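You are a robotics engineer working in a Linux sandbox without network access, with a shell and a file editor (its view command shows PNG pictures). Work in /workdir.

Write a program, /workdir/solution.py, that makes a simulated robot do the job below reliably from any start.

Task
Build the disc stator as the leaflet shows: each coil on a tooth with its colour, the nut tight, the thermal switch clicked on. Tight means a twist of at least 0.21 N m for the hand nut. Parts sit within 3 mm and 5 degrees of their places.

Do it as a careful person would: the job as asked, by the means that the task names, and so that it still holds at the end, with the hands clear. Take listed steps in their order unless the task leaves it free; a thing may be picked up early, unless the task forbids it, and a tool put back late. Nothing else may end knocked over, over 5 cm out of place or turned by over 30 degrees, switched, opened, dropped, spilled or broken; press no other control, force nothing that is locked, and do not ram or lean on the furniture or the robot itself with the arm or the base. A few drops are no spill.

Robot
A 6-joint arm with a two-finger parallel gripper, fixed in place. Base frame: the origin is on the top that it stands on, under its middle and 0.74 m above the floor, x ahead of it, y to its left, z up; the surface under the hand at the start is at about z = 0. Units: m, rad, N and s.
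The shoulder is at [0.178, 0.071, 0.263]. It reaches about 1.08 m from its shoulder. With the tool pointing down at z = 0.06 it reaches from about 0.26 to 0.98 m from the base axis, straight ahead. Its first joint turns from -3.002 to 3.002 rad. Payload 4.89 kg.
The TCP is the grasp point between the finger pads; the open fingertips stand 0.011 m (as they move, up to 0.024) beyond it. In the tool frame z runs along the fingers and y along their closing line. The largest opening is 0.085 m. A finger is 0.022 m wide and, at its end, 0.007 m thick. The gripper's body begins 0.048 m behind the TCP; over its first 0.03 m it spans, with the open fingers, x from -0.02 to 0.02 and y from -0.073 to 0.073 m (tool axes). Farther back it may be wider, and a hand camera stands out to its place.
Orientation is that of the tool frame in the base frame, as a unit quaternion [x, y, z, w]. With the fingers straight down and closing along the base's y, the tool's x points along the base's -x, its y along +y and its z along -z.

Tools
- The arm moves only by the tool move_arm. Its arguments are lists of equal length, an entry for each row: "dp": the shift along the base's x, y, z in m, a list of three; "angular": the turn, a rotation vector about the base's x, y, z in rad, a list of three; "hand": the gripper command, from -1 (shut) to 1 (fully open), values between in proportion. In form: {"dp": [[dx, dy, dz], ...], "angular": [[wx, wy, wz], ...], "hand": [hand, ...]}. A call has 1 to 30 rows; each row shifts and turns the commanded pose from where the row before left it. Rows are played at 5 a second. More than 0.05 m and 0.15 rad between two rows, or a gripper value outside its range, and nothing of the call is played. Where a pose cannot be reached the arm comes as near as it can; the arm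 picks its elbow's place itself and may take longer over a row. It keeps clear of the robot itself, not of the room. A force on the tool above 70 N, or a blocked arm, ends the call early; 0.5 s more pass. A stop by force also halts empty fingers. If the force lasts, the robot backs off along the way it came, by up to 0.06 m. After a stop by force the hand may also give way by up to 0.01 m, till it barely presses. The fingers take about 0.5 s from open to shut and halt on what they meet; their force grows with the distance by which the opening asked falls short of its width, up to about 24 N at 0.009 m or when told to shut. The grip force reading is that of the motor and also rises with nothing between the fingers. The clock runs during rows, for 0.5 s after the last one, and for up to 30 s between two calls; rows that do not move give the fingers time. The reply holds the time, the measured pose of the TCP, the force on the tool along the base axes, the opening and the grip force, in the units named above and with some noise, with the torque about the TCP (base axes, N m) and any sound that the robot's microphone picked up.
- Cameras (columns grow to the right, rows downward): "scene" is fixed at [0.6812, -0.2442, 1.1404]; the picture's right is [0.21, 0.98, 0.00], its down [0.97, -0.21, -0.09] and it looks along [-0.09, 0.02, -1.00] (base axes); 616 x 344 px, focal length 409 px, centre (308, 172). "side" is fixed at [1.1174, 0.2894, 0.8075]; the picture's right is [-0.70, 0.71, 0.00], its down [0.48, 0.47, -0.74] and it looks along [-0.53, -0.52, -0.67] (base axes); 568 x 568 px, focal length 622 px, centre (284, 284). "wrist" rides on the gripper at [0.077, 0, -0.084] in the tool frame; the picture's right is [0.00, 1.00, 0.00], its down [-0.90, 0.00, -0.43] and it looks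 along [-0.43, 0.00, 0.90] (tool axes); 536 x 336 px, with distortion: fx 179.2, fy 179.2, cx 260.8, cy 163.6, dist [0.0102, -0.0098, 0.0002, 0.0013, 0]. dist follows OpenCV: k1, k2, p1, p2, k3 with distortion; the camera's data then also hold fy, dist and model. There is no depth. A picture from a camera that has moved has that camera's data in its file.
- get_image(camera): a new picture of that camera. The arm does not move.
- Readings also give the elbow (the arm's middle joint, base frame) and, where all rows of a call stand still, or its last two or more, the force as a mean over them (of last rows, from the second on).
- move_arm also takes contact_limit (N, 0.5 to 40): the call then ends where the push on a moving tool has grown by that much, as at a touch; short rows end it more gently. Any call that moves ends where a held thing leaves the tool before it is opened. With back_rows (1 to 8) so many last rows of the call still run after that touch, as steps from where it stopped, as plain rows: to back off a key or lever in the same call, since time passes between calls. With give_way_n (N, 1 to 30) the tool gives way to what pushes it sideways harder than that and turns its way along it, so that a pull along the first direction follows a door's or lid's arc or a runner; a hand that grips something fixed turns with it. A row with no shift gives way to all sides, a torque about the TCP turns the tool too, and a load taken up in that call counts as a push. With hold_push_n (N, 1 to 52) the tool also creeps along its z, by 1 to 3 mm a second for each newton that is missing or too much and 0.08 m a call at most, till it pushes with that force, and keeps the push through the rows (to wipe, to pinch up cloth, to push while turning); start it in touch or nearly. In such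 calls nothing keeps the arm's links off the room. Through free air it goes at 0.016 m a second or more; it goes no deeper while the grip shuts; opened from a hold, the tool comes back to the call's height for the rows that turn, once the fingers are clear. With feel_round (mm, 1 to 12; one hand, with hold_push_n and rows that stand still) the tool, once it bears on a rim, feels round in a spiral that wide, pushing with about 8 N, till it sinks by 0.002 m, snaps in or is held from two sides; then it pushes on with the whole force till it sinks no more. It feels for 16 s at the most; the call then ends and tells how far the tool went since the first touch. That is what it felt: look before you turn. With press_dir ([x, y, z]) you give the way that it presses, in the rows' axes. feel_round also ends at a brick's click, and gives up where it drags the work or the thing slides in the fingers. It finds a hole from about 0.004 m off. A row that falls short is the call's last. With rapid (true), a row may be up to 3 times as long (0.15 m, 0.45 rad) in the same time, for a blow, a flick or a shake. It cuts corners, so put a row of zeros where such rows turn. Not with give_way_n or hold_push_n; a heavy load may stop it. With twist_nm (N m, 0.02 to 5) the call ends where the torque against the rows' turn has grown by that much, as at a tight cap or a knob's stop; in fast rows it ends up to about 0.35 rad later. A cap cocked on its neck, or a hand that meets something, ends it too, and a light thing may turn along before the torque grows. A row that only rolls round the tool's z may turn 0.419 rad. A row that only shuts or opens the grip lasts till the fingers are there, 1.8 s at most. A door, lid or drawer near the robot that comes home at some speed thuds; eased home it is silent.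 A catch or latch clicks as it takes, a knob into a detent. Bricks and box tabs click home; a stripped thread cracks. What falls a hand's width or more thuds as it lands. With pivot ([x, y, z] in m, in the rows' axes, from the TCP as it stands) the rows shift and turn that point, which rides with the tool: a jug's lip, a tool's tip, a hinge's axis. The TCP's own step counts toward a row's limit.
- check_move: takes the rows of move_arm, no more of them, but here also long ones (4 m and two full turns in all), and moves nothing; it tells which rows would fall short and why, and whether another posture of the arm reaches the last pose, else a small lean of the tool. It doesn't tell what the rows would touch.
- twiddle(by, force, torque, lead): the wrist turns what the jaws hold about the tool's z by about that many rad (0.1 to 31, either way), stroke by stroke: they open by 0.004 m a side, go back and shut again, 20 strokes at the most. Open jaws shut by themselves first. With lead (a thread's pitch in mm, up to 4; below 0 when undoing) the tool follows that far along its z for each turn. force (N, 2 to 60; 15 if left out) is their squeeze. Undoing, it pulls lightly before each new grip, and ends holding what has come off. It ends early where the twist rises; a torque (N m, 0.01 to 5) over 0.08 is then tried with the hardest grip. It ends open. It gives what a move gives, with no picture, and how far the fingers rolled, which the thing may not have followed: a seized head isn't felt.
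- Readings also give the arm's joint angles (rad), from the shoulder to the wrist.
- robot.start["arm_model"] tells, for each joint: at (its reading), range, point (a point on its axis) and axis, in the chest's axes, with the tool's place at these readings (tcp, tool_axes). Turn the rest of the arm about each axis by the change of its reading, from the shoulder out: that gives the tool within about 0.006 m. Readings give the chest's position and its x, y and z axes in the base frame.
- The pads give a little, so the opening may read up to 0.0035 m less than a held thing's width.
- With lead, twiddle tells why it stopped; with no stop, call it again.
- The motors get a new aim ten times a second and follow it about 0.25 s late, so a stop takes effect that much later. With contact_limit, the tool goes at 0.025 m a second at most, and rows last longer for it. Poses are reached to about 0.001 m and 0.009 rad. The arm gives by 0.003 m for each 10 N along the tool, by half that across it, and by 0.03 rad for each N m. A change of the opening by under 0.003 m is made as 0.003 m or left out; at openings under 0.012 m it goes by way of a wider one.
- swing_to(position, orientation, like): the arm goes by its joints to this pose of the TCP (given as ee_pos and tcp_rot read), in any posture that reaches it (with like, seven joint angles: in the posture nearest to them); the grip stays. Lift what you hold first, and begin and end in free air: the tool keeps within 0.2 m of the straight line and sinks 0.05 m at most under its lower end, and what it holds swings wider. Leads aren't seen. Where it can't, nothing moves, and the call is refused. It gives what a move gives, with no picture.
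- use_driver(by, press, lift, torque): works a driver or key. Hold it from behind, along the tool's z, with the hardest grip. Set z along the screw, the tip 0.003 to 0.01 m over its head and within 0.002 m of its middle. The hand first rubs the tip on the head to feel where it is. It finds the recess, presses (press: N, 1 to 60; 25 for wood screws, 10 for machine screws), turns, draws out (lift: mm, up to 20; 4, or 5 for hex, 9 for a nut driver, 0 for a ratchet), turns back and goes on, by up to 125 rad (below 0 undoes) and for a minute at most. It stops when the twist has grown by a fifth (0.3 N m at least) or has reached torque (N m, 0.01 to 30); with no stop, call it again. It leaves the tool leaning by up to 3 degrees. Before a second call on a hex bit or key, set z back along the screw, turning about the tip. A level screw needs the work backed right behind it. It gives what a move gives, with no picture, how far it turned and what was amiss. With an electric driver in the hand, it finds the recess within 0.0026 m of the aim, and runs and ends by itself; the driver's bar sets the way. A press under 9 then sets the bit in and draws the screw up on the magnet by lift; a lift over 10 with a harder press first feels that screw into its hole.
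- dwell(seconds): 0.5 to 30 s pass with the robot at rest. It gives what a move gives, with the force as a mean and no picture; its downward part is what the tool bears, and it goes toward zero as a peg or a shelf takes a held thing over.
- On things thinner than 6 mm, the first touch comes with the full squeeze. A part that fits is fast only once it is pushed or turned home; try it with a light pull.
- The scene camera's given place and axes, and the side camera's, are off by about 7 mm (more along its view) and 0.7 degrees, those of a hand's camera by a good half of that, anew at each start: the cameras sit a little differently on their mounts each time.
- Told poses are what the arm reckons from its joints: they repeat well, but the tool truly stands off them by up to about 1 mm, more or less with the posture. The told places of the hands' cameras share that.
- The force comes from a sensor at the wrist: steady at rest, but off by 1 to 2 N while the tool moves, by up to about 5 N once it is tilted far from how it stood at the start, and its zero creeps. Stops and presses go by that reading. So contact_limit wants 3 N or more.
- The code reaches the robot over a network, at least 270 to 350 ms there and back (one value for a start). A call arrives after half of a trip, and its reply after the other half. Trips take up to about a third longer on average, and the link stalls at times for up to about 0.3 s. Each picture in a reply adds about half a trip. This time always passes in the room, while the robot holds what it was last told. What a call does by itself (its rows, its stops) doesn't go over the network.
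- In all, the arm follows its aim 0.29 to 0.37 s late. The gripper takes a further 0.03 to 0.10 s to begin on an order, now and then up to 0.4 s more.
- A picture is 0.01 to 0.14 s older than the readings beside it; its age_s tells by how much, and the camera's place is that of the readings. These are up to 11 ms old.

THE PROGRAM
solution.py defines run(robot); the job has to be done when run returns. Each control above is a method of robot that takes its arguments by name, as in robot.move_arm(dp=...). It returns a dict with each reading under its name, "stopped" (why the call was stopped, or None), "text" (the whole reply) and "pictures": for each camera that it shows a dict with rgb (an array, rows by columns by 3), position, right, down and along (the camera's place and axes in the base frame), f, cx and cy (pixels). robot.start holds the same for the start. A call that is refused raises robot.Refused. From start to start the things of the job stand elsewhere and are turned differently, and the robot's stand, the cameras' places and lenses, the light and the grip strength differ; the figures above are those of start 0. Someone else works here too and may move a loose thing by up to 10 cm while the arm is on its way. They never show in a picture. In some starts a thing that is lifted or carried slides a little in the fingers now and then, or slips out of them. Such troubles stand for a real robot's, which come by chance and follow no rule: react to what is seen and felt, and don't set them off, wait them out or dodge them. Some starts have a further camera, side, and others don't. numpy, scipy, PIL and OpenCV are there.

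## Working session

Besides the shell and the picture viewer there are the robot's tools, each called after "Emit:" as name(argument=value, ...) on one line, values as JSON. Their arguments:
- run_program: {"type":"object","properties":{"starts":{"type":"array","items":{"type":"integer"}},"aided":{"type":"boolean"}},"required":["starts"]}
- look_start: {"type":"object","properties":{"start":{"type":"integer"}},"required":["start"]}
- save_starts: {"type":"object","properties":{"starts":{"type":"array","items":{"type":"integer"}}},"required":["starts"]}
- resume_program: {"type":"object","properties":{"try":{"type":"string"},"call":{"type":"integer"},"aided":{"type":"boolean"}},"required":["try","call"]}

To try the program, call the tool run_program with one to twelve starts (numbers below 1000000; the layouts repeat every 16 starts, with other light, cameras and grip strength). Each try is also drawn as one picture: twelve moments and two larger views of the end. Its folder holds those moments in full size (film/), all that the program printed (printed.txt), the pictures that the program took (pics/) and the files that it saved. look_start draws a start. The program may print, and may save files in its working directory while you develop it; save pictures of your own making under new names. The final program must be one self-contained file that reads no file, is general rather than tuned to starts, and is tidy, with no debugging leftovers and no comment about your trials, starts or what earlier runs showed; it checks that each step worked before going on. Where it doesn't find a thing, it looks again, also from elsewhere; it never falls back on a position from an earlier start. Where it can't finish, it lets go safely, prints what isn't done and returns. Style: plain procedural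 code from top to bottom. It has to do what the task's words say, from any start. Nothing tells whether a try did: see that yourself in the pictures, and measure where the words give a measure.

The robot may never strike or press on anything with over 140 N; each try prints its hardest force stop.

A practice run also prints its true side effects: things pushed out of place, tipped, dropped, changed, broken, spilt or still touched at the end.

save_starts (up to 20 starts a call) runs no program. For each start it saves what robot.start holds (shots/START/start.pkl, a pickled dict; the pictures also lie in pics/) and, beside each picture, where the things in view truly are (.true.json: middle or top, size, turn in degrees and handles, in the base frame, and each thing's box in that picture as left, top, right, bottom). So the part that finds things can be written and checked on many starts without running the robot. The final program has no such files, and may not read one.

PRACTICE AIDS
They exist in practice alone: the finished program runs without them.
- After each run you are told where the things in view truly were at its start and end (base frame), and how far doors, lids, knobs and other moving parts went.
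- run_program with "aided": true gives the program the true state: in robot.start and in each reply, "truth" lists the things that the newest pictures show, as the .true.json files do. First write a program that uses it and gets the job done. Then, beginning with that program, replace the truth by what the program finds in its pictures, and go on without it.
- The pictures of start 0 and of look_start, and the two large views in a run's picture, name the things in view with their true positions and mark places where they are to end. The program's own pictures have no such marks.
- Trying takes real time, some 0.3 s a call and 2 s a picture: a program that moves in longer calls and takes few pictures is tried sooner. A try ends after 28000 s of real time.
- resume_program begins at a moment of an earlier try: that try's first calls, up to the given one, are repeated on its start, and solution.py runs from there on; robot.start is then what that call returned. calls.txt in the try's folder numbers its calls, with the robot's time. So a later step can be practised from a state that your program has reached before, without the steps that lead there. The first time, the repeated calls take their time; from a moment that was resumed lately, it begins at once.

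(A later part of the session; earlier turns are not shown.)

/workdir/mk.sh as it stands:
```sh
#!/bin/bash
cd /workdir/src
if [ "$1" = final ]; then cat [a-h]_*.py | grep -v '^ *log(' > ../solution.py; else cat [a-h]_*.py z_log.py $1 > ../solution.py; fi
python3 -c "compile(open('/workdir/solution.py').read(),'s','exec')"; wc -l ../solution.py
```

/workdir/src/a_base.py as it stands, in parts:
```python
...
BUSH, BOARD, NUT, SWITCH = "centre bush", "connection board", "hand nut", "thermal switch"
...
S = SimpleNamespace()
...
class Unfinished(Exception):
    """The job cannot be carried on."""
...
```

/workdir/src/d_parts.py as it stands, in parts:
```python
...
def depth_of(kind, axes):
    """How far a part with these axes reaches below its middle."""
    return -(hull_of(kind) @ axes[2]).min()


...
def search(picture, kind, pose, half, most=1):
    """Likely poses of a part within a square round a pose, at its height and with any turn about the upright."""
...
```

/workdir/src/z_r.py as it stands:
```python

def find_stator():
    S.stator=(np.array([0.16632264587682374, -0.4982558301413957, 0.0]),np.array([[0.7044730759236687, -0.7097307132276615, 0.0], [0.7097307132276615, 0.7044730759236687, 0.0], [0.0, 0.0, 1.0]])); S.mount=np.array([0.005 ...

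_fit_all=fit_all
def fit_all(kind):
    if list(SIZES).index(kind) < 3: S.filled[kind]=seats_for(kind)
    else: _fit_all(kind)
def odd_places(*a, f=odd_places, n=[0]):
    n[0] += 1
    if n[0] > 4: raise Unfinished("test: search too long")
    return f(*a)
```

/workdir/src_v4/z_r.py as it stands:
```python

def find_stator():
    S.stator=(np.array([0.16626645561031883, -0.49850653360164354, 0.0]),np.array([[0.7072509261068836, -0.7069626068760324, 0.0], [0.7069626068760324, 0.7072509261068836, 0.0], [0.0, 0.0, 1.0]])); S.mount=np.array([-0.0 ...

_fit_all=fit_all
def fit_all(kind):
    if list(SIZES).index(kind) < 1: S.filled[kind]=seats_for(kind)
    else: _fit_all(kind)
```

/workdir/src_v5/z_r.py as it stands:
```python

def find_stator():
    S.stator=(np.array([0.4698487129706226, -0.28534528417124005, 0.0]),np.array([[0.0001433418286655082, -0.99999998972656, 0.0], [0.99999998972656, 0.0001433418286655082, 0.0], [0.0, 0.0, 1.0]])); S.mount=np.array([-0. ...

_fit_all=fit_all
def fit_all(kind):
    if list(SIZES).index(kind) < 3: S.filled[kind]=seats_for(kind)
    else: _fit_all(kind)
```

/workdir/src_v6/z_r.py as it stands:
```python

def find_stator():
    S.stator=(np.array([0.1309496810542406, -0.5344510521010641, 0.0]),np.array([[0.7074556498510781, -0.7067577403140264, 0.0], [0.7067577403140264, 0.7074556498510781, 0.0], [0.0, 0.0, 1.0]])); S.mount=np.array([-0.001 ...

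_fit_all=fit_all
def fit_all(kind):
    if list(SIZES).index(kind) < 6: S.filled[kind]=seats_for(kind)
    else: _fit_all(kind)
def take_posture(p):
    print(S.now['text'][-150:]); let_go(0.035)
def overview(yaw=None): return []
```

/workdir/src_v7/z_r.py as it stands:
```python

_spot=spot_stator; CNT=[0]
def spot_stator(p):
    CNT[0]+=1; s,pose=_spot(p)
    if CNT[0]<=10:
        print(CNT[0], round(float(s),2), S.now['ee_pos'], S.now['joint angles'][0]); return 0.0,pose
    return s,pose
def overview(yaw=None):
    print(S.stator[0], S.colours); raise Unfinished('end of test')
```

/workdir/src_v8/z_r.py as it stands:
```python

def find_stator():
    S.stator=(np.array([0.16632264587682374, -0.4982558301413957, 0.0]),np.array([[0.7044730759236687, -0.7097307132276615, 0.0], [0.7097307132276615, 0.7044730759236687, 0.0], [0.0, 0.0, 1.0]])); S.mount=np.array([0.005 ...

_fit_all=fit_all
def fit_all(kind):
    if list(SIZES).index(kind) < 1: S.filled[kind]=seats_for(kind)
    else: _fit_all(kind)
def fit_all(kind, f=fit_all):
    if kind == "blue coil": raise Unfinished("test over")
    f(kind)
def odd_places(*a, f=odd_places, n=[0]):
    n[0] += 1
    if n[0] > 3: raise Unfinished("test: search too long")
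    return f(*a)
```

```bash
cd /workdir/dev; cat > feet.py <<'EOF'
from L import *
import re
for f in sorted(glob.glob('/workdir/runs/*/log.txt')):
    if int(f.split('/')[-2][:3])<35: continue
    L=open(f).read().split('\n')
    for i,l in enumerate(L):
        m=re.search(r'examine (.*?) \[.*?\] \(\[(.*?)\] \[(.*?)\]\) (\S+) \((.*)\)',l)
        if not m: continue
        kind=m[1]; p=np.array(m[2].split(),float); z=np.array(m[3].split(),float); q=float(m[4]); col=m[5].count('True')
        if q>(0.7 if kind==SWITCH else 0.45) and col>2:
            x=np.cross(z,[0,0,1.0001]) if abs(z[2])<0.99 else np.cross(z,[0,1,0]); x/=np.linalg.norm(x); ax=np.column_stack([x,np.cross(z,x),z])
            foot=p[2]-depth_of(kind,ax)
            nxt=[n.split(' ',3)[3][:60] for n in L[i+1:i+12] if ' grip ' in n or 'SETBACK' in n][:1]
            print(f.split('/')[-2],kind[:8],p,'z %.2f q %.2f foot %.3f'%(z[2],q,foot),nxt)
EOF
python3 feet.py | awk '{print}' | sort -k1,1 | awk '{ if ($0 ~ /foot -/) print }' | cut -c1-190 | head -70
```

```text
035_start58 red coil [ 0.699 -0.318  0.023] z 0.01 q 0.82 foot -0.002 ['grip red coil 0.0237 [0.0003 -0.0003 0.0006]']
035_start58 red coil [ 0.75  -0.375  0.022] z 0.01 q 0.78 foot -0.003 ['grip red coil 0.044 [0.0003 0.0003 0.0007]']
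035_start58 yellow c [0.503 0.044 0.023] z 0.01 q 0.88 foot -0.001 ['grip yellow coil 0.044 [0.0001 -0.0004 -0.0004]']
035_start60 blue coi [ 0.408 -0.106  0.01 ] z 1.00 q 0.75 foot -0.003 []
035_start60 blue coi [ 0.844 -0.45   0.011] z 1.00 q 0.85 foot -0.001 []
035_start63 centre b [ 0.558 -0.015  0.017] z 0.06 q 0.45 foot -0.001 ['grip centre bush 0.0341 [-0.0008 -0.0008 0.0004]']
035_start63 red coil [ 0.629 -0.366  0.022] z 0.02 q 0.73 foot -0.003 ['grip red coil 0.024 [0.0001 -0.0001 -0.0001]']
035_start63 red coil [ 0.708 -0.134  0.022] z 0.01 q 0.84 foot -0.003 ['grip red coil 0.0509 [-0.0005 -0.0002 -0.0004]']
035_start63 yellow c [ 0.705 -0.287  0.012] z 1.00 q 0.73 foot -0.002 ['grip yellow coil 0 [-0.0006 -0.0008 0.]']
035_start63 yellow c [ 0.706 -0.286  0.011] z 1.00 q 0.85 foot -0.002 []
035_start65 blue coi [0.516 0.006 0.021] z 0.02 q 0.73 foot -0.003 ['grip blue coil 0.0503 [-0.0006 -0.0008 0.0002]']
035_start65 centre b [ 0.346 -0.107  0.003] z 0.74 q 0.62 foot -0.017 []
035_start72 blue coi [ 0.561 -0.133  0.022] z 0.00 q 0.68 foot -0.002 ['grip blue coil 0.0499 [0.0002 0.0001 -0.0001]']
035_start72 hand nut [ 0.189 -0.375  0.013] z 0.01 q 0.66 foot -0.003 ['grip hand nut 0.0316 [0.0003 -0.0003 0.0001]']
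035_start72 yellow c [ 0.669 -0.199  0.023] z 0.01 q 0.74 foot -0.001 ['grip yellow coil 0.0499 [0.0001 -0.0005 0.0016]']
035_start73 blue coi [ 0.464 -0.047  0.023] z 0.01 q 0.66 foot -0.002 ['grip blue coil 0.0441 [0.0006 -0.0003 0.0007]']
035_start73 yellow c [ 0.321 -0.28   0.013] z 1.00 q 0.97 foot -0.001 ['grip yellow coil 0.0488 [0.0001 0.0003 0.0007]']
035_start74 blue coi [ 0.485 -0.046  0.023] z 0.01 q 0.74 foot -0.002 ['grip blue coil 0.0505 [-0.0004 -0. 0.0001]']
035_start74 centre b [ 0.787 -0.349  0.015] z 0.01 q 0.55 foot -0.002 ['grip centre bush 0.0337 [0.0005 -0.0003 -0.0002]']
035_start74 hand nut [ 0.333 -0.289  0.015] z 0.06 q 0.64 foot -0.002 ['grip hand nut 0.032 [0.0005 0.0005 0.0005]']
035_start74 red coil [ 0.349 -0.379  0.023] z 0.01 q 0.70 foot -0.002 ['grip red coil 0.0505 [-0.0007 -0. -0.0001]']
035_start74 yellow c [ 0.606 -0.045  0.023] z 0.00 q 0.78 foot -0.001 ['grip yellow coil 0.0439 [-0.0001 -0.0004 0.0009]']
035_start75 blue coi [ 0.443 -0.044  0.011] z 1.00 q 1.00 foot -0.003 ['grip blue coil 0.0441 [0.001 -0.0002 0.0004]']
035_start75 red coil [ 0.703 -0.197  0.022] z 0.00 q 0.85 foot -0.003 ['grip red coil 0.0239 [-0. 0.0002 0.0001]']
036_start58 blue coi [ 0.744 -0.306  0.021] z 0.76 q 0.95 foot -0.004 ['grip blue coil 0.044 [-0.0006 -0. 0.0009]']
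036_start58 hand nut [ 0.364 -0.259  0.014] z -0.01 q 0.64 foot -0.002 ['grip hand nut 0.0314 [0.0002 0.0004 0.0003]']
036_start63 hand nut [ 0.26  -0.377  0.013] z -0.04 q 0.65 foot -0.003 ['grip hand nut 0.0317 [-0.0001 -0.001 0.0005]']
036_start63 red coil [ 0.775 -0.167  0.022] z 0.01 q 0.77 foot -0.003 ['grip red coil 0.0439 [0.0009 -0.0003 0.0011]']
036_start65 hand nut [ 0.325 -0.307  0.013] z 0.01 q 0.63 foot -0.003 ['grip hand nut 0.0315 [0.0003 -0.0008 -0.0001]']
036_start65 red coil [ 0.696 -0.172  0.023] z 0.03 q 0.75 foot -0.002 ['grip red coil 0.0507 [0.0007 0.0008 0.]']
036_start72 yellow c [ 0.615 -0.041  0.021] z -0.01 q 0.82 foot -0.003 ['grip yellow coil 0.0508 [0.0006 0.0001 -0.0008]']
036_start74 yellow c [ 0.356 -0.371  0.023] z 0.01 q 0.79 foot -0.002 ['grip yellow coil 0.0439 [-0.0001 -0.0001 -0.0002]']
036_start75 hand nut [ 0.233 -0.379  0.014] z -0.05 q 0.68 foot -0.002 ['grip hand nut 0.0315 [-0.0003 -0.0004 -0.0001]']
036_start75 yellow c [ 0.805 -0.228  0.022] z 0.00 q 0.94 foot -0.003 ['grip yellow coil 0.0441 [0.0005 0.0005 -0.0004]']
036_start76 centre b [ 1.24 -0.54 -0.01] z -0.03 q 0.48 foot -0.027 ['SETBACK a centre bush lies out of reach']
037_start83 yellow c [ 0.712 -0.112  0.023] z -0.01 q 0.76 foot -0.002 ['grip yellow coil 0.0508 [0.0002 -0.0004 0.0009]']
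037_start84 blue coi [ 0.401 -0.445  0.017] z -0.04 q 0.55 foot -0.008 ['grip blue coil 0.0508 [0.0001 0.0004 0.0006]']
040_start99 centre b [ 0.723 -0.267  0.005] z 0.06 q 0.46 foot -0.012 ['grip centre bush 0.0207 [0.0005 -0.0016 0.0022]']
040_start99 centre b [ 0.724 -0.268  0.007] z 0.05 q 0.67 foot -0.011 ['SETBACK the fingers did not close on the centre bush']
040_start99 centre b [-0.147 -0.19   0.009] z -0.16 q 0.47 foot -0.009 ['SETBACK a centre bush lies out of reach']
041_start99 hand nut [ 0.465 -0.046  0.014] z -0.02 q 0.62 foot -0.003 ['grip hand nut 0.032 [-0.0006 0.0002 0.0008]']
041_start99 hand nut [ 0.49  -0.076  0.012] z -0.02 q 0.66 foot -0.004 ['grip hand nut 0.0313 [-0.0011 0.0004 0.0007]']
044_start104 hand nut [ 0.155 -0.405  0.012] z -0.01 q 0.54 foot -0.004 ['SETBACK the hand nut is not as it was seen before']
044_start104 hand nut [ 0.25  -0.375  0.014] z -0.03 q 0.67 foot -0.003 ['grip hand nut 0.0317 [0.0006 -0.001 0.0001]']
044_start104 hand nut [ 0.722 -0.311  0.013] z -0.01 q 0.67 foot -0.003 ['grip hand nut 0.0312 [0.0004 0.0003 -0.0006]']
045_start119 yellow c [-0.189 -0.439  0.011] z 1.00 q 0.78 foot -0.002 []
045_start119 yellow c [-0.189 -0.439  0.012] z 1.00 q 0.79 foot -0.001 []
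045_start119 yellow c [-0.197 -0.428  0.005] z -0.33 q 0.57 foot -0.022 ['SETBACK the fingers did not close on the yellow coil']
050_start127 centre b [ 0.563 -0.189  0.013] z 0.21 q 0.46 foot -0.006 ['grip centre bush 0.0488 [0.0007 0.0032 0.0037]']
050_start128 hand nut [ 0.444 -0.022  0.015] z 0.03 q 0.63 foot -0.001 ['grip hand nut 0.0321 [-0.0006 0.0003 -0.0002]']
050_start128 hand nut [0.438 0.005 0.013] z -0.04 q 0.69 foot -0.004 ['grip hand nut 0.0316 [0. -0.0003 0.0007]']
071_start71 yellow c [-0.247 -0.4    0.011] z 1.00 q 1.00 foot -0.001 ['SETBACK the fingers did not close on the yellow coil']
071_start71 yellow c [-0.247 -0.4    0.011] z 1.00 q 1.00 foot -0.002 ['SETBACK the fingers did not close on the yellow coil']
071_start71 yellow c [-0.247 -0.4    0.011] z 1.00 q 1.00 foot -0.002 ['SETBACK the fingers did not close on the yellow coil']
071_start71 yellow c [-0.247 -0.4    0.012] z 1.00 q 1.00 foot -0.001 ['SETBACK the fingers did not close on the yellow coil']
071_start71 yellow c [-0.247 -0.4    0.012] z 1.00 q 1.00 foot -0.001 ['SETBACK the fingers did not close on the yellow coil']
```

```bash
cd /workdir; python3 dev/shim.py 033_start71 3; cat >> src/z_r.py <<'EOF'
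def odd_places(*a, f=odd_places, n=[0]):
    n[0] += 1
    if n[0] > 4: raise Unfinished("test: search too long")
    return f(*a)
def find_stator(f=find_stator):
    f(); S.last_seen = np.array([0.35, -0.419, 0.0])
EOF
./mk.sh z_r.py
```

```text
1499 ../solution.py
```

Emit:
resume_program(try="074_start71", call=367)

```text
start 71: the program ran to its end; ended at 1503 s after 288 calls; force stops 0; side effects: none; picture: runs/077_start71/film.png
truly, at the start (base frame, m): red coil middle [0.253, -0.217, 0.012], turned 159.0 degrees; yellow coil middle [0.413, -0.644, 0.012], turned 147.0 degrees; blue coil middle [0.262, -0.698, 0.012], turned 114.0 degrees; red coil middle [0.568, -0.677, 0.012], turned 180.0 degrees; yellow coil middle [0.407, -0.525, 0.012], turned -38.0 degrees; blue coil middle [0.281, -0.361, 0.012], turned -134.0 degrees; red coil middle [0.47, -0.819, 0.012], turned -159.0 degrees; yellow coil middle [-0.195, -0.375, 0.012], turned 89.0 degrees; blue coil middle [0.092, -0.61, 0.012], turned 2.0 degrees; centre bush middle [0.35, -0.419, 0.012], turned 35.0 degrees; connection board middle [-0.042, -0.442, 0.009], turned -131.0 degrees; hand nut middle [-0.006, -0.255, 0.008], turned -130.0 degrees; thermal switch middle [0.323, -0.589, 0.008], turned -143.0 degrees; leaflet middle [-0.006, -0.724, 0.133], turned 135.0 degrees
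truly, at the end (base frame, m): red coil middle [0.123, -0.542, 0.034], turned -136.0 degrees; yellow coil middle [0.116, -0.464, 0.034], turned 145.0 degrees; blue coil middle [0.105, -0.504, 0.034], turned -175.0 degrees; red coil middle [0.225, -0.515, 0.034], turned -15.0 degrees; yellow coil middle [0.221, -0.474, 0.034], turned 25.0 degrees; blue coil middle [0.192, -0.443, 0.034], turned 65.0 degrees; red coil middle [0.15, -0.439, 0.034], turned 105.0 degrees; yellow coil middle [0.161, -0.559, 0.034], turned -95.0 degrees; blue coil middle [0.201, -0.548, 0.034], turned -55.0 degrees; centre bush middle [0.166, -0.499, 0.034], turned -130.0 degrees; connection board middle [0.166, -0.499, 0.055], turned 138.0 degrees; hand nut middle [0.166, -0.499, 0.072], turned 166.0 degrees; thermal switch middle [0.237, -0.428, 0.035], turned 135.0 degrees; leaflet middle [-0.006, -0.724, 0.133], turned 135.0 degrees
The stator is built.
```

```bash
cd /workdir; cp tmp/final_v8.py solution.py; d=$(ls -d runs/07[7-9]_start71 | tail -1); echo $d; grep -v " parts " $d/log.txt | cut -c1-200 | head -70
```

```text
runs/077_start71
804 c21 p6 seated centre bush 0.9625
917 c57 p17 hint centre bush [0.3041 -0.6262 -0.051] 1.175 False
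917 c57 p17 hint centre bush [0.3512 -0.3935 0.008] 1.092 False
917 c57 p17 hint centre bush [0.1377 -0.1938 0.012] 0.7917 False
917 c57 p17 hint centre bush [0.3272 -0.5773 0.0207] 0.7792 False
917 c57 p17 hint centre bush [0.1804 -0.2263 0.0145] 0.7292 False
917 c57 p17 hint centre bush [0.3173 -0.6013 -0.0211] 0.6958 False
917 c57 p17 hint centre bush [0.1978 -0.375 0.0397] 0.5417 False
917 c57 p17 hint centre bush [0.2655 -0.5059 0.0851] 0.5417 True
917 c57 p17 hint centre bush [0.2641 -0.5326 0.0836] 0.5417 False
917 c57 p17 hint centre bush [0.3347 -0.4731 0.0851] 0.5339 False
917 c57 p17 hint centre bush [0.3099 -0.4915 0.0335] 0.5013 False
917 c57 p17 hint centre bush [0.3037 -0.4504 0.0817] 0.4876 False
917 c57 p17 hint centre bush [0.2457 -0.4485 0.0709] 0.4792 False
943 c66 p20 examine centre bush [0.3041 -0.6262 -0.051] ([0.3244 -0.5882 0.0062] [-0.6473 0.7586 0.0741]) 0.3021 (True True True True)
972 c76 p23 examine centre bush [0.3512 -0.3935 0.008] ([0.3554 -0.3945 0.0177] [0.2986 0.9539 0.0303]) 0.5833 (True True True True)
972 c77 p23 shift centre bush [0.3554 -0.3945 0.0177] 1 0.1661 -0.6981 0.034
988 c83 p24 grip centre bush 0.0335 [-0.0004 -0.0003 0.0002]
1001 c87 p24 down centre bush [0.3994 -0.4337 0.0125] 0.03796 [0.0001 -0.0002 0.001]
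1017 c97 p26 follow centre bush [0.399 -0.432 0.012] [-0. 0.0003 0.] 0 0.9792
1025 c102 p26 grip centre bush 0.0341 [0.0005 0.0007 0.0007]
1030 c105 p27 held centre bush [0.1553 0.102 0.6598] 0.7917
1037 c108 p27 lower centre bush [-0.1998 0.4106 -0.099] (0.2 0.9 0.1)
1042 c113 p28 seated centre bush 1.834
1044 c116 p29 seated connection board [-2.90 -5.84 0.00] 0.125 False
1044 c117 p29 shift connection board [-0.0419 -0.4417 0.009] 1 0.1066 0.5236 0.032
1051 c120 p30 follow connection board [-0.042 -0.442 0.009] [-0.0001 -0.0003 0.] 0 1
1059 c125 p30 grip connection board 0.0316 [-0.0005 0.0008 0.0008]
1069 c129 p30 down connection board [0.3141 -0.3068 0.009] 0.02705 [-0.0002 -0.0003 -0.0003]
1084 c139 p32 follow connection board [0.3135 -0.3066 0.009] [-0. 0.0002 0.] 0 1
1092 c143 p32 grip connection board 0.0316 [0.0003 -0.0002 -0.0005]
1096 c146 p33 held connection board [0.3472 0.1965 0.6881] 0.7232
1102 c149 p33 lower connection board [0.1974 -0.0628 0.0997] (-0.1 0.8 0.4)
1106 c154 p34 seated connection board [0.1444 -0.5097 0.] 0.8304 True
1109 c157 p35 seated hand nut [-2.92 -2.55 0.00] 0.2292 False
1109 c157 p35 seated hand nut [2.75 0.62 0.00] 0.25 False
1109 c157 p35 seated hand nut [1.65 -0.39 0.00] 0.2292 False
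1109 c158 p35 shift hand nut [-0.0055 -0.2548 0.008] 1 0.1751 0.6981 0.032
1115 c161 p36 follow hand nut [-0.0052 -0.2553 0.008] [0.0003 -0.0006 0.] 0 0.7917
1124 c166 p36 grip hand nut 0.0316 [-0.0006 0.0004 0.0002]
1133 c170 p36 down hand nut [0.293 -0.3281 0.008] 0.02419 [-0.0007 -0.0001 -0.0001]
1148 c180 p38 follow hand nut [0.2922 -0.3267 0.008] [-0.0001 0.0002 0.] 0 0.8333
1157 c185 p38 grip hand nut 0.032 [-0.0002 0.0002 0.0006]
1161 c188 p39 held hand nut [0.3258 0.0121 0.5748] 0.6875
1162 c190 p40 collar 0.1211
1165 c191 p40 lower hand nut [0.01 0.71 9.50] (0.3 0.3 0.2)
1174 c197 p41 seated hand nut [0.2444 -0.3755 0.] 0.8958 True
1236 c202 p41 twiddle 0.3 None 13 () (-0.11 0.05 -0.01) [-0.4226 -0.4442 -0.8686]
1289 c204 p41 twiddle 0.3 None 13 () (-0.13 0.05 -0.01) [-0.22 -0.24 -3.17]
1360 c206 p41 twiddle 0.3 the twist at the wrist rose to the torque asked for 12.08 () (-0.19 0.02 -0.02) [-0.02 -0.04 -3.77]
1364 c211 p42 seated hand nut [-0.0988 0.5767 0.] 0.8333 True
1368 c214 p43 seated thermal switch [3.02 -1.63 0.00] 0.2 True
1375 c220 p45 follow thermal switch [0.3232 -0.5887 0.0073] [-0.0002 0.0001 0.] -0.004567 1
1385 c224 p46 follow thermal switch [0.3235 -0.5889 0.0073] [0.0003 -0.0002 0.] -0.001486 1
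1385 c224 p46 switch ([0.3235 -0.5889 0.0073] [[-0.8018 -0.     -0.5976] [-0.5976 -0.      0.8018] [-0.      1.      0.    ]]) {1: np.float32(-0.14461115), -1: np.float32(0.22583875)}
1385 c225 p46 shift thermal switch [0.3235 -0.5889 0.0073] 1 1.006 0 0.0206
1390 c228 p47 follow thermal switch [0.3232 -0.5891 0.0073] [-0.0003 -0.0002 0.] 0.003389 1
1396 c231 p47 grip thermal switch 0.0212 [0.0004 0.0001 -0.0001]
1406 c235 p47 down thermal switch [0.3154 -0.6462 0.0073] 0.01712 [-0.0002 0.0002 -0.0003]
1423 c246 p50 follow thermal switch [0.3157 -0.646 0.0073] [0.0004 -0.0002 0.] -0.007675 0.975
1433 c250 p51 follow thermal switch [0.3154 -0.646 0.0073] [-0.0003 -0. 0.] 0.006068 1
1433 c250 p51 switch ([0.3154 -0.646 0.0073] [[-0.24   -0.      0.9708] [ 0.9708  0.      0.24  ] [-0.      1.      0.    ]]) {1: np.float32(0.24687073), -1: np.float32(-0.19818857)}
1433 c251 p51 shift thermal switch [0.3154 -0.646 0.0073] 1 0.1535 -0.6981 0.0206
1437 c254 p52 follow thermal switch [0.3153 -0.6459 0.0073] [-0.0001 0.0001 0.] -0.00763 1
1445 c257 p52 grip thermal switch 0.0212 [0. -0.0004 0.0005]
1455 c261 p52 down thermal switch [0.2942 -0.6675 0.013] 0.02947 [-0.0003 -0.0011 0.0006]
1470 c269 p54 switch ([0.2944 -0.6675 0.013] [[-0.2404 -0.9707  0.    ] [ 0.9707 -0.2404  0.    ] [ 0.      0.      1.    ]]) {1: np.float32(-0.1352866)}
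1475 c274 p55 follow thermal switch [0.2939 -0.6676 0.013] [-0.0005 -0.0001 0.] -0.006126 1.05
1481 c277 p55 grip thermal switch 0.0208 [0.0002 -0.0004 0.0003]
1489 c280 p56 held thermal switch [0.0182 -0.5593 -0.8188] 0.95
```

```bash
cd /workdir; ./mk.sh final; cp solution.py tmp/final_v9.py; rm -rf src_v9; cp -r src src_v9; md5sum solution.py; diff tmp/final_v8.py solution.py; awk 'length>120' solution.py | wc -l; ls runs | sed 's/.*start//' | sort -n | uniq | awk '$1>=185' | tr '\n' ' '
```

```text
1433 ../solution.py
5e4097ecb16e1e26c0fc2e48183e1e4e  solution.py
718a719,723
> def table_round(picture, kind, pose):
>     """The share of bare table on a ring round a part."""
>     return table_share(picture, pose[0] + circle(spread_of(kind) + 0.012, 0.0, STILL)[:, :3])
> 
> 
815,816c820
<             ring = pose[0] + circle(spread_of(kind) + 0.012, 0.0, STILL)[:, :3]
<             if table_share(picture, ring) > 0.4 and has_its_colour(picture, kind, pose):
---
>             if table_round(picture, kind, pose) > 0.4 and has_its_colour(picture, kind, pose):
874c878
<     return rests and round_middle > 0 and box_distance(local, PLATE_BOX) > min(SIZES[kind]) / 2
---
>     return rests and foot[2] > -0.007 and round_middle > 0 and box_distance(local, PLATE_BOX) > min(SIZES[kind]) / 2
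895c899
<                     hints.append((quality, pose[0]))
---
>                     hints.append((quality + 0.3 * table_round(picture, kind, pose) ** 2, pose[0]))
902a907,922
> def is_doubtful(part):
>     """Whether more parts of its kind are known than there are: a part that lies oddly may pass for another."""
>     alike = [other for other in S.loose if other.kind == part.kind] + S.filled.get(part.kind, [])
>     return len(alike) > len(seats_for(part.kind))
> 
> 
> def examine_odd_places(kind, count, place, half):
>     """Examines the likeliest odd places in the last picture, also those where a doubtful part is noted."""
>     doubtful = [part for part in S.loose if is_doubtful(part)]
>     S.loose = [part for part in S.loose if not is_doubtful(part)]
>     for hint in odd_places(S.views[-1], kind, place, half)[:2]:
>         if len(known(kind)) < count:
>             examine(kind, hint, S.views[-1])
>     S.loose += [part for part in doubtful if room_at(part.pose[0][None])[0] > 0]
> 
> 
926,928c946
<             for hint in odd_places(S.views[-1], kind, place, 0.85 * distance)[:2]:
<                 if len(known(kind)) < count:
<                     examine(kind, hint, S.views[-1])
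---
>             examine_odd_places(kind, count, place, 0.85 * distance)
0
185 186 187 188 189 190 191 199 
```

Emit:
run_program(starts=[192,193,194,195,196,197,198,200,201,202,203,204])

```text
start 192: the program ran to its end; ended at 1112 s after 497 calls; force stops 0; side effects: none; picture: runs/078_start192/film.png
truly, at the start (base frame, m): red coil middle [0.402, -0.39, 0.012], turned 166.0 degrees; yellow coil middle [0.771, -0.341, 0.012], turned -168.0 degrees; blue coil middle [0.888, -0.392, 0.012], turned -116.0 degrees; red coil middle [0.628, -0.085, 0.012], turned 12.0 degrees; yellow coil middle [0.753, -0.058, 0.012], turned 89.0 degrees; blue coil middle [0.252, -0.207, 0.012], turned -111.0 degrees; red coil middle [0.849, -0.226, 0.012], turned -36.0 degrees; yellow coil middle [0.515, -0.026, 0.012], turned 21.0 degrees; blue coil middle [0.296, -0.385, 0.012], turned -3.0 degrees; centre bush middle [0.667, -0.296, 0.012], turned 52.0 degrees; connection board middle [0.165, -0.376, 0.009], turned 15.0 degrees; hand nut middle [0.297, -0.123, 0.008], turned -142.0 degrees; thermal switch middle [0.756, -0.273, 0.008], turned -2.0 degrees; leaflet middle [0.484, -0.557, 0.133], turned -179.0 degrees
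truly, at the end (base frame, m): red coil middle [0.523, -0.204, 0.034], turned 30.0 degrees; yellow coil middle [0.51, -0.282, 0.034], turned -50.0 degrees; blue coil middle [0.431, -0.282, 0.034], turned -130.0 degrees; red coil middle [0.418, -0.204, 0.034], turned 150.0 degrees; yellow coil middle [0.491, -0.178, 0.034], turned 70.0 degrees; blue coil middle [0.449, -0.178, 0.034], turned 110.0 degrees; red coil middle [0.47, -0.295, 0.034], turned -90.0 degrees; yellow coil middle [0.41, -0.245, 0.034], turned -170.0 degrees; blue coil middle [0.53, -0.245, 0.034], turned -10.0 degrees; centre bush middle [0.47, -0.235, 0.034], turned 6.0 degrees; connection board middle [0.47, -0.235, 0.055], turned 15.0 degrees; hand nut middle [0.47, -0.235, 0.072], turned 152.0 degrees; thermal switch middle [0.47, -0.135, 0.035], turned 179.0 degrees; leaflet middle [0.484, -0.557, 0.133], turned -179.0 degrees
The stator is built.

start 193: the program ran to its end; ended at 1358 s after 589 calls; force stops 0; side effects: none; picture: runs/078_start193/film.png
truly, at the start (base frame, m): red coil middle [0.356, -0.377, 0.012], turned -86.0 degrees; yellow coil middle [0.679, -0.384, 0.012], turned -119.0 degrees; blue coil middle [0.844, -0.336, 0.012], turned 136.0 degrees; red coil middle [0.708, -0.247, 0.012], turned -162.0 degrees; yellow coil middle [0.758, -0.086, 0.012], turned -92.0 degrees; blue coil middle [0.464, -0.043, 0.012], turned 111.0 degrees; red coil middle [0.966, -0.168, 0.012], turned 43.0 degrees; yellow coil middle [0.237, -0.345, 0.012], turned 141.0 degrees; blue coil middle [0.274, -0.223, 0.012], turned 145.0 degrees; centre bush middle [0.762, -0.33, 0.012], turned -105.0 degrees; connection board middle [0.347, -0.114, 0.009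], turned -110.0 degrees; hand nut middle [0.158, -0.255, 0.008], turned 4.0 degrees; thermal switch middle [0.831, -0.238, 0.008], turned 147.0 degrees
truly, at the end (base frame, m): red coil middle [0.52, -0.296, 0.034], turned -90.0 degrees; yellow coil middle [0.46, -0.246, 0.034], turned -170.0 degrees; blue coil middle [0.58, -0.246, 0.034], turned -10.0 degrees; red coil middle [0.573, -0.204, 0.034], turned 30.0 degrees; yellow coil middle [0.56, -0.282, 0.034], turned -50.0 degrees; blue coil middle [0.5, -0.178, 0.034], turned 110.0 degrees; red coil middle [0.467, -0.204, 0.034], turned 150.0 degrees; yellow coil middle [0.541, -0.178, 0.034], turned 70.0 degrees; blue coil middle [0.481, -0.282, 0.034], turned -130.0 degrees; centre bush middle [0.52, -0.235, 0.034], turned -55.0 degrees; connection board middle [0.52, -0.235, 0.055], turned -110.0 degrees; hand nut middle [0.52, -0.235, 0.072], turned -170.0 degrees; thermal switch middle [0.52, -0.135, 0.035], turned -179.0 degrees; leaflet middle [0.529, -0.546, 0.133], turned -177.0 degrees
Trying again: the centre bush slipped out of the fingers.
Trying again: the hand nut slipped out of the fingers.
Trying again: the hand nut is upside down.
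The stator is built.

start 194: the program ran to its end; ended at 1075 s after 483 calls; force stops 0; side effects: none; picture: runs/078_start194/film.png
truly, at the start (base frame, m): red coil middle [0.184, -0.254, 0.012], turned 9.0 degrees; yellow coil middle [0.946, -0.461, 0.012], turned -7.0 degrees; blue coil middle [0.805, -0.288, 0.012], turned 50.0 degrees; red coil middle [0.584, -0.11, 0.012], turned 30.0 degrees; yellow coil middle [0.764, -0.184, 0.012], turned 22.0 degrees; blue coil middle [0.475, -0.063, 0.012], turned -130.0 degrees; red coil middle [0.842, -0.399, 0.012], turned -120.0 degrees; yellow coil middle [0.187, -0.446, 0.012], turned -109.0 degrees; blue coil middle [0.242, -0.165, 0.012], turned -6.0 degrees; centre bush middle [0.894, -0.267, 0.012], turned -65.0 degrees; connection board middle [0.339, -0.362, 0.009], turned -115.0 degrees; hand nut middle [0.234, -0.356, 0.008], turned -94.0 degrees; thermal switch middle [0.761, -0.401, 0.008], turned 16.0 degrees; leaflet middle [0.58, -0.599, 0.133], turned -176.0 degrees
truly, at the end (base frame, m): red coil middle [0.573, -0.255, 0.034], turned 30.0 degrees; yellow coil middle [0.559, -0.332, 0.034], turned -50.0 degrees; blue coil middle [0.579, -0.296, 0.034], turned -10.0 degrees; red coil middle [0.52, -0.346, 0.034], turned -90.0 degrees; yellow coil middle [0.541, -0.228, 0.034], turned 70.0 degrees; blue coil middle [0.481, -0.332, 0.034], turned -130.0 degrees; red coil middle [0.468, -0.254, 0.034], turned 150.0 degrees; yellow coil middle [0.46, -0.296, 0.034], turned -170.0 degrees; blue coil middle [0.5, -0.228, 0.034], turned 110.0 degrees; centre bush middle [0.52, -0.285, 0.034], turned -155.0 degrees; connection board middle [0.52, -0.285, 0.055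], turned -71.0 degrees; hand nut middle [0.52, -0.285, 0.072], turned -72.0 degrees; thermal switch middle [0.52, -0.185, 0.035], turned 179.0 degrees; leaflet middle [0.58, -0.599, 0.133], turned -176.0 degrees
Trying again: the fingers did not close on the hand nut.
The stator is built.

start 195: the program ran to its end; ended at 820 s after 388 calls; force stops 0; side effects: none; picture: runs/078_start195/film.png
truly, at the start (base frame, m): red coil middle [0.629, -0.411, 0.012], turned 104.0 degrees; yellow coil middle [0.842, -0.3, 0.012], turned 98.0 degrees; blue coil middle [0.717, -0.338, 0.012], turned 29.0 degrees; red coil middle [0.919, -0.431, 0.012], turned -147.0 degrees; yellow coil middle [0.735, -0.023, 0.012], turned 87.0 degrees; blue coil middle [0.167, -0.442, 0.012], turned 41.0 degrees; red coil middle [0.723, -0.159, 0.012], turned 50.0 degrees; yellow coil middle [0.327, -0.253, 0.012], turned -92.0 degrees; blue coil middle [0.342, -0.147, 0.012], turned -147.0 degrees; centre bush middle [0.988, -0.294, 0.012], turned 74.0 degrees; connection board middle [0.318, -0.395, 0.009], turned -169.0 degrees; hand nut middle [0.447, -0.427, 0.008], turned -129.0 degrees; thermal switch middle [0.723, -0.268, 0.008], turned 160.0 degrees
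truly, at the end (base frame, m): red coil middle [0.573, -0.255, 0.034], turned 30.0 degrees; yellow coil middle [0.559, -0.331, 0.034], turned -50.0 degrees; blue coil middle [0.481, -0.332, 0.034], turned -130.0 degrees; red coil middle [0.52, -0.346, 0.034], turned -90.0 degrees; yellow coil middle [0.46, -0.295, 0.034], turned -170.0 degrees; blue coil middle [0.58, -0.295, 0.034], turned -10.0 degrees; red coil middle [0.467, -0.255, 0.034], turned 150.0 degrees; yellow coil middle [0.541, -0.228, 0.034], turned 70.0 degrees; blue coil middle [0.499, -0.228, 0.034], turned 110.0 degrees; centre bush middle [0.52, -0.285, 0.034], turned 53.0 degrees; connection board middle [0.52, -0.285, 0.055], turned -123.0 degrees; hand nut middle [0.52, -0.285, 0.072], turned -149.0 degrees; thermal switch middle [0.52, -0.185, 0.035], turned -180.0 degrees; leaflet middle [0.585, -0.575, 0.133], turned 176.0 degrees
The stator is built.

start 196: the program ran to its end; ended at 1081 s after 546 calls; force stops 0; side effects: none; picture: runs/078_start196/film.png
truly, at the start (base frame, m): red coil middle [0.139, -0.457, 0.012], turned 41.0 degrees; yellow coil middle [0.37, -0.9, 0.012], turned 80.0 degrees; blue coil middle [0.152, -0.67, 0.012], turned -25.0 degrees; red coil middle [0.425, -0.765, 0.012], turned -177.0 degrees; yellow coil middle [0.468, -0.937, 0.012], turned 2.0 degrees; blue coil middle [0.285, -0.378, 0.012], turned -63.0 degrees; red coil middle [0.542, -0.754, 0.012], turned -127.0 degrees; yellow coil middle [0.025, -0.438, 0.012], turned 52.0 degrees; blue coil middle [0.344, -0.441, 0.012], turned 3.0 degrees; centre bush middle [0.679, -0.613, 0.012], turned 137.0 degrees; connection board middle [0.08, -0.52, 0.009], turned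 136.0 degrees; hand nut middle [0.258, -0.474, 0.008], turned 98.0 degrees; thermal switch middle [0.263, -0.804, 0.008], turned 165.0 degrees; new carbon brush middle [0.019, -0.26, 0.029], turned 135.0 degrees; new carbon brush middle [-0.019, -0.221, 0.029], turned 135.0 degrees
truly, at the end (base frame, m): red coil middle [0.367, -0.656, 0.034], turned -15.0 degrees; yellow coil middle [0.362, -0.614, 0.034], turned 25.0 degrees; blue coil middle [0.342, -0.69, 0.034], turned -55.0 degrees; red coil middle [0.265, -0.683, 0.034], turned -135.0 degrees; yellow coil middle [0.302, -0.701, 0.034], turned -95.0 degrees; blue coil middle [0.247, -0.646, 0.034], turned -175.0 degrees; red coil middle [0.291, -0.582, 0.034], turned 105.0 degrees; yellow coil middle [0.257, -0.605, 0.034], turned 144.0 degrees; blue coil middle [0.333, -0.585, 0.034], turned 65.0 degrees; centre bush middle [0.307, -0.64, 0.034], turned 137.0 degrees; connection board middle [0.307, -0.64, 0.055], turned 136.0 degrees; hand nut middle [0.307, -0.64, 0.072], turned 80.0 degrees; thermal switch middle [0.378, -0.569, 0.035], turned -46.0 degrees; leaflet middle [0.021, -0.772, 0.133], turned 131.0 degrees
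Trying again: the red coil slipped out of the fingers.
Trying again: the thermal switch slipped out of the fingers.
The stator is built.

start 197: the program ran to its end; ended at 903 s after 430 calls; force stops 0; side effects: none; picture: runs/078_start197/film.png
truly, at the start (base frame, m): red coil middle [0.353, -0.439, 0.012], turned 61.0 degrees; yellow coil middle [0.433, -0.132, 0.012], turned 109.0 degrees; blue coil middle [0.726, -0.318, 0.012], turned 30.0 degrees; red coil middle [0.7, -0.208, 0.012], turned 56.0 degrees; yellow coil middle [0.618, -0.259, 0.012], turned 68.0 degrees; blue coil middle [0.358, -0.123, 0.012], turned -95.0 degrees; red coil middle [0.596, -0.401, 0.012], turned 137.0 degrees; yellow coil middle [0.196, -0.118, 0.012], turned 20.0 degrees; blue coil middle [0.104, -0.293, 0.012], turned 67.0 degrees; centre bush middle [0.428, -0.441, 0.012], turned 158.0 degrees; connection board middle [0.233, -0.3, 0.009], turned 170.0 degrees; hand nut middle [0.149, -0.518, 0.008], turned 109.0 degrees; thermal switch middle [0.855, -0.401, 0.008], turned -175.0 degrees
truly, at the end (base frame, m): red coil middle [0.473, -0.254, 0.034], turned 30.0 degrees; yellow coil middle [0.441, -0.227, 0.034], turned 70.0 degrees; blue coil middle [0.48, -0.296, 0.034], turned -10.0 degrees; red coil middle [0.367, -0.254, 0.034], turned 149.0 degrees; yellow coil middle [0.46, -0.332, 0.034], turned -50.0 degrees; blue coil middle [0.381, -0.331, 0.034], turned -130.0 degrees; red coil middle [0.42, -0.346, 0.034], turned -90.0 degrees; yellow coil middle [0.36, -0.295, 0.034], turned -170.0 degrees; blue coil middle [0.4, -0.227, 0.034], turned 110.0 degrees; centre bush middle [0.42, -0.285, 0.034], turned -112.0 degrees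; connection board middle [0.42, -0.285, 0.055], turned -145.0 degrees; hand nut middle [0.42, -0.285, 0.072], turned -160.0 degrees; thermal switch middle [0.42, -0.185, 0.035], turned 180.0 degrees; leaflet middle [0.485, -0.591, 0.133], turned -179.0 degrees
Trying again: the blue coil slipped out of the fingers.
The stator is built.

start 198: the program ran to its end; ended at 1007 s after 465 calls; force stops 0; side effects: none; picture: runs/078_start198/film.png
truly, at the start (base frame, m): red coil middle [0.523, -0.36, 0.012], turned -86.0 degrees; yellow coil middle [0.953, -0.229, 0.012], turned -13.0 degrees; blue coil middle [0.681, -0.173, 0.012], turned -2.0 degrees; red coil middle [0.794, -0.304, 0.012], turned -135.0 degrees; yellow coil middle [0.653, -0.237, 0.012], turned 88.0 degrees; blue coil middle [0.293, -0.101, 0.012], turned 49.0 degrees; red coil middle [0.803, -0.112, 0.012], turned -11.0 degrees; yellow coil middle [0.513, -0.033, 0.012], turned -107.0 degrees; blue coil middle [0.447, -0.383, 0.012], turned -123.0 degrees; centre bush middle [0.771, -0.405, 0.012], turned -164.0 degrees; connection board middle [0.207, -0.402, 0.009], turned 18.0 degrees; hand nut middle [0.166, -0.134, 0.008], turned 176.0 degrees; thermal switch middle [0.656, -0.414, 0.008], turned 130.0 degrees; leaflet middle [0.505, -0.552, 0.133], turned 177.0 degrees
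truly, at the end (base frame, m): red coil middle [0.417, -0.205, 0.034], turned 150.0 degrees; yellow coil middle [0.491, -0.177, 0.034], turned 70.0 degrees; blue coil middle [0.449, -0.178, 0.034], turned 110.0 degrees; red coil middle [0.47, -0.296, 0.034], turned -90.0 degrees; yellow coil middle [0.41, -0.246, 0.034], turned -170.0 degrees; blue coil middle [0.431, -0.282, 0.034], turned -130.0 degrees; red coil middle [0.523, -0.205, 0.034], turned 30.0 degrees; yellow coil middle [0.51, -0.282, 0.034], turned -50.0 degrees; blue coil middle [0.53, -0.245, 0.034], turned -10.0 degrees; centre bush middle [0.47, -0.235, 0.034], turned 151.0 degrees; connection board middle [0.47, -0.235, 0.055], turned 63.0 degrees; hand nut middle [0.47, -0.235, 0.072], turned 112.0 degrees; thermal switch middle [0.47, -0.135, 0.035], turned -180.0 degrees; leaflet middle [0.505, -0.552, 0.133], turned 177.0 degrees
Trying again: the fingers did not close on the yellow coil.
The stator is built.

start 200: the program ran to its end; ended at 856 s after 412 calls; force stops 0; side effects: none; picture: runs/078_start200/film.png
truly, at the start (base frame, m): red coil middle [0.57, -0.06, 0.012], turned -131.0 degrees; yellow coil middle [0.538, -0.433, 0.012], turned -1.0 degrees; blue coil middle [0.779, -0.129, 0.012], turned 147.0 degrees; red coil middle [0.635, -0.428, 0.012], turned 89.0 degrees; yellow coil middle [0.93, -0.312, 0.012], turned -30.0 degrees; blue coil middle [0.176, -0.492, 0.012], turned 147.0 degrees; red coil middle [0.829, -0.32, 0.012], turned 123.0 degrees; yellow coil middle [0.283, -0.054, 0.012], turned -16.0 degrees; blue coil middle [0.323, -0.386, 0.012], turned -8.0 degrees; centre bush middle [0.835, -0.515, 0.012], turned -111.0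 degrees; connection board middle [0.361, -0.175, 0.009], turned 74.0 degrees; hand nut middle [0.151, -0.405, 0.008], turned 133.0 degrees; thermal switch middle [0.838, -0.126, 0.008], turned -5.0 degrees
truly, at the end (base frame, m): red coil middle [0.52, -0.346, 0.034], turned -90.0 degrees; yellow coil middle [0.461, -0.295, 0.034], turned -170.0 degrees; blue coil middle [0.58, -0.295, 0.034], turned -10.0 degrees; red coil middle [0.573, -0.254, 0.034], turned 30.0 degrees; yellow coil middle [0.559, -0.332, 0.034], turned -50.0 degrees; blue coil middle [0.499, -0.228, 0.034], turned 110.0 degrees; red coil middle [0.467, -0.255, 0.034], turned 150.0 degrees; yellow coil middle [0.541, -0.228, 0.034], turned 70.0 degrees; blue coil middle [0.481, -0.331, 0.034], turned -130.0 degrees; centre bush middle [0.52, -0.285, 0.034], turned -43.0 degrees; connection board middle [0.52, -0.285, 0.055], turned 74.0 degrees; hand nut middle [0.52, -0.285, 0.072], turned 165.0 degrees; thermal switch middle [0.52, -0.185, 0.035], turned 180.0 degrees; leaflet middle [0.519, -0.596, 0.133], turned -178.0 degrees
The stator is built.

start 201: the program ran to its end; ended at 1041 s after 486 calls; force stops 0; side effects: none; picture: runs/078_start201/film.png
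truly, at the start (base frame, m): red coil middle [0.238, -0.229, 0.012], turned 167.0 degrees; yellow coil middle [0.705, -0.365, 0.012], turned -34.0 degrees; blue coil middle [0.921, -0.257, 0.012], turned 149.0 degrees; red coil middle [0.686, -0.158, 0.012], turned -23.0 degrees; yellow coil middle [0.78, -0.154, 0.012], turned 106.0 degrees; blue coil middle [0.497, -0.422, 0.012], turned -17.0 degrees; red coil middle [0.522, -0.111, 0.012], turned 40.0 degrees; yellow coil middle [0.413, -0.076, 0.012], turned 141.0 degrees; blue coil middle [0.17, -0.498, 0.012], turned -179.0 degrees; centre bush middle [0.623, -0.422, 0.012], turned -76.0 degrees; connection board middle [0.3, -0.327, 0.009], turned 89.0 degrees; hand nut middle [0.394, -0.415, 0.008], turned -84.0 degrees; thermal switch middle [0.794, -0.243, 0.008], turned 20.0 degrees; leaflet middle [0.489, -0.585, 0.133], turned 179.0 degrees; scrap tray middle [0.025, -0.335, 0.015], turned -180.0 degrees; new carbon brush middle [0.047, -0.22, 0.029], turned -180.0 degrees
truly, at the end (base frame, m): red coil middle [0.573, -0.255, 0.034], turned 30.0 degrees; yellow coil middle [0.46, -0.295, 0.034], turned -170.0 degrees; blue coil middle [0.481, -0.332, 0.034], turned -131.0 degrees; red coil middle [0.468, -0.254, 0.034], turned 150.0 degrees; yellow coil middle [0.559, -0.332, 0.034], turned -50.0 degrees; blue coil middle [0.58, -0.295, 0.034], turned -10.0 degrees; red coil middle [0.52, -0.346, 0.034], turned -90.0 degrees; yellow coil middle [0.541, -0.228, 0.034], turned 70.0 degrees; blue coil middle [0.5, -0.227, 0.034], turned 110.0 degrees; centre bush middle [0.52, -0.285, 0.034], turned 13.0 degrees; connection board middle [0.52, -0.285, 0.055], turned 88.0 degrees; hand nut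 middle [0.52, -0.285, 0.072], turned -58.0 degrees; thermal switch middle [0.52, -0.185, 0.035], turned 180.0 degrees; leaflet middle [0.489, -0.585, 0.133], turned 179.0 degrees
Trying again: the yellow coil slipped out of the fingers.
Trying again: the fingers did not close on the blue coil.
Trying again: the blue coil slipped out of the fingers.
The stator is built.

start 202: the program ran to its end; ended at 1039 s after 458 calls; force stops 0; side effects: none; picture: runs/078_start202/film.png
truly, at the start (base frame, m): red coil middle [0.481, -0.436, 0.012], turned 172.0 degrees; yellow coil middle [0.748, -0.139, 0.012], turned 89.0 degrees; blue coil middle [0.949, -0.39, 0.012], turned 142.0 degrees; red coil middle [0.93, -0.063, 0.012], turned -161.0 degrees; yellow coil middle [0.934, -0.213, 0.012], turned -122.0 degrees; blue coil middle [0.492, -0.147, 0.012], turned 13.0 degrees; red coil middle [0.567, -0.454, 0.012], turned 32.0 degrees; yellow coil middle [0.593, -0.116, 0.012], turned 1.0 degrees; blue coil middle [0.295, -0.271, 0.012], turned -121.0 degrees; centre bush middle [0.775, -0.29, 0.012], turned -116.0 degrees; connection board middle [0.254, -0.492, 0.009], turned 15.0 degrees; hand nut middle [0.301, -0.168, 0.008], turned 115.0 degrees; thermal switch middle [0.735, -0.052, 0.008], turned -177.0 degrees; leaflet middle [-0.05, -0.589, 0.133], turned -180.0 degrees; scrap tray middle [0.075, -0.335, 0.015], turned -180.0 degrees; new carbon brush middle [0.097, -0.22, 0.029], turned -180.0 degrees
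truly, at the end (base frame, m): red coil middle [0.57, -0.346, 0.034], turned -90.0 degrees; yellow coil middle [0.609, -0.332, 0.034], turned -50.0 degrees; blue coil middle [0.63, -0.295, 0.034], turned -10.0 degrees; red coil middle [0.517, -0.255, 0.034], turned 150.0 degrees; yellow coil middle [0.51, -0.296, 0.034], turned -170.0 degrees; blue coil middle [0.55, -0.228, 0.034], turned 110.0 degrees; red coil middle [0.623, -0.255, 0.034], turned 30.0 degrees; yellow coil middle [0.591, -0.227, 0.034], turned 70.0 degrees; blue coil middle [0.531, -0.331, 0.034], turned -130.0 degrees; centre bush middle [0.57, -0.285, 0.034], turned -73.0 degrees; connection board middle [0.57, -0.285, 0.055], turned 148.0 degrees; hand nut middle [0.57, -0.285, 0.072], turned 144.0 degrees; thermal switch middle [0.57, -0.185, 0.035], turned -180.0 degrees; leaflet middle [0.584, -0.608, 0.133], turned 178.0 degrees
Trying again: the fingers did not close on the red coil.
The stator is built.

start 203: the program ran to its end; ended at 1051 s after 501 calls; force stops 0; side effects: none; picture: runs/078_start203/film.png
truly, at the start (base frame, m): red coil middle [0.414, -0.416, 0.012], turned 177.0 degrees; yellow coil middle [0.602, -0.422, 0.012], turned 83.0 degrees; blue coil middle [0.642, -0.229, 0.012], turned 47.0 degrees; red coil middle [0.732, -0.108, 0.012], turned 153.0 degrees; yellow coil middle [0.462, -0.088, 0.012], turned -158.0 degrees; blue coil middle [0.259, -0.148, 0.012], turned 111.0 degrees; red coil middle [0.884, -0.456, 0.012], turned 169.0 degrees; yellow coil middle [0.31, -0.235, 0.012], turned 81.0 degrees; blue coil middle [0.126, -0.426, 0.012], turned -70.0 degrees; centre bush middle [0.704, -0.309, 0.012], turned -11.0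 degrees; connection board middle [0.158, -0.263, 0.009], turned -70.0 degrees; hand nut middle [0.205, -0.455, 0.008], turned -68.0 degrees; thermal switch middle [0.711, -0.445, 0.008], turned -38.0 degrees; leaflet middle [0.466, -0.591, 0.133], turned -178.0 degrees
truly, at the end (base frame, m): red coil middle [0.523, -0.254, 0.034], turned 30.0 degrees; yellow coil middle [0.491, -0.228, 0.034], turned 70.0 degrees; blue coil middle [0.53, -0.295, 0.034], turned -10.0 degrees; red coil middle [0.47, -0.346, 0.034], turned -89.0 degrees; yellow coil middle [0.509, -0.332, 0.034], turned -50.0 degrees; blue coil middle [0.449, -0.228, 0.034], turned 110.0 degrees; red coil middle [0.418, -0.254, 0.034], turned 151.0 degrees; yellow coil middle [0.41, -0.296, 0.034], turned -170.0 degrees; blue coil middle [0.431, -0.332, 0.034], turned -130.0 degrees; centre bush middle [0.47, -0.285, 0.034], turned -56.0 degrees; connection board middle [0.47, -0.285, 0.055], turned -25.0 degrees; hand nut middle [0.47, -0.285, 0.072], turned -36.0 degrees; thermal switch middle [0.47, -0.185, 0.035], turned -179.0 degrees; leaflet middle [0.466, -0.591, 0.133], turned -178.0 degrees
Trying again: the fingers did not close on the red coil.
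Trying again: the blue coil slipped out of the fingers.
Trying again: the blue coil slipped out of the fingers.
The stator is built.

start 204: the program ran to its end; ended at 863 s after 410 calls; force stops 0; side effects: none; picture: runs/078_start204/film.png
truly, at the start (base frame, m): red coil middle [0.451, -0.427, 0.012], turned -142.0 degrees; yellow coil middle [0.691, -0.249, 0.012], turned 148.0 degrees; blue coil middle [0.844, -0.449, 0.012], turned -57.0 degrees; red coil middle [0.602, -0.111, 0.012], turned 25.0 degrees; yellow coil middle [0.955, -0.233, 0.012], turned -137.0 degrees; blue coil middle [0.408, -0.106, 0.012], turned 31.0 degrees; red coil middle [0.707, -0.397, 0.012], turned 3.0 degrees; yellow coil middle [0.209, -0.34, 0.012], turned 114.0 degrees; blue coil middle [0.318, -0.286, 0.012], turned 131.0 degrees; centre bush middle [0.788, -0.207, 0.012], turned 49.0 degrees; connection board middle [0.352, -0.409, 0.009], turned 83.0 degrees; hand nut middle [0.255, -0.415, 0.008], turned -27.0 degrees; thermal switch middle [0.79, -0.3, 0.008], turned 27.0 degrees; scrap tray middle [0.025, -0.335, 0.015], turned -180.0 degrees; leaflet middle [0.592, -0.598, 0.133], turned 179.0 degrees
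truly, at the end (base frame, m): red coil middle [0.52, -0.346, 0.034], turned -90.0 degrees; yellow coil middle [0.541, -0.228, 0.034], turned 70.0 degrees; blue coil middle [0.481, -0.331, 0.034], turned -130.0 degrees; red coil middle [0.573, -0.254, 0.034], turned 30.0 degrees; yellow coil middle [0.559, -0.332, 0.034], turned -50.0 degrees; blue coil middle [0.5, -0.228, 0.034], turned 110.0 degrees; red coil middle [0.467, -0.254, 0.034], turned 150.0 degrees; yellow coil middle [0.461, -0.296, 0.034], turned -170.0 degrees; blue coil middle [0.58, -0.296, 0.034], turned -10.0 degrees; centre bush middle [0.52, -0.285, 0.034], turned 2.0 degrees; connection board middle [0.52, -0.285, 0.055], turned 127.0 degrees; hand nut middle [0.52, -0.285, 0.072], turned -6.0 degrees; thermal switch middle [0.52, -0.185, 0.035], turned 180.0 degrees; leaflet middle [0.592, -0.598, 0.133], turned 179.0 degrees
The stator is built.
```

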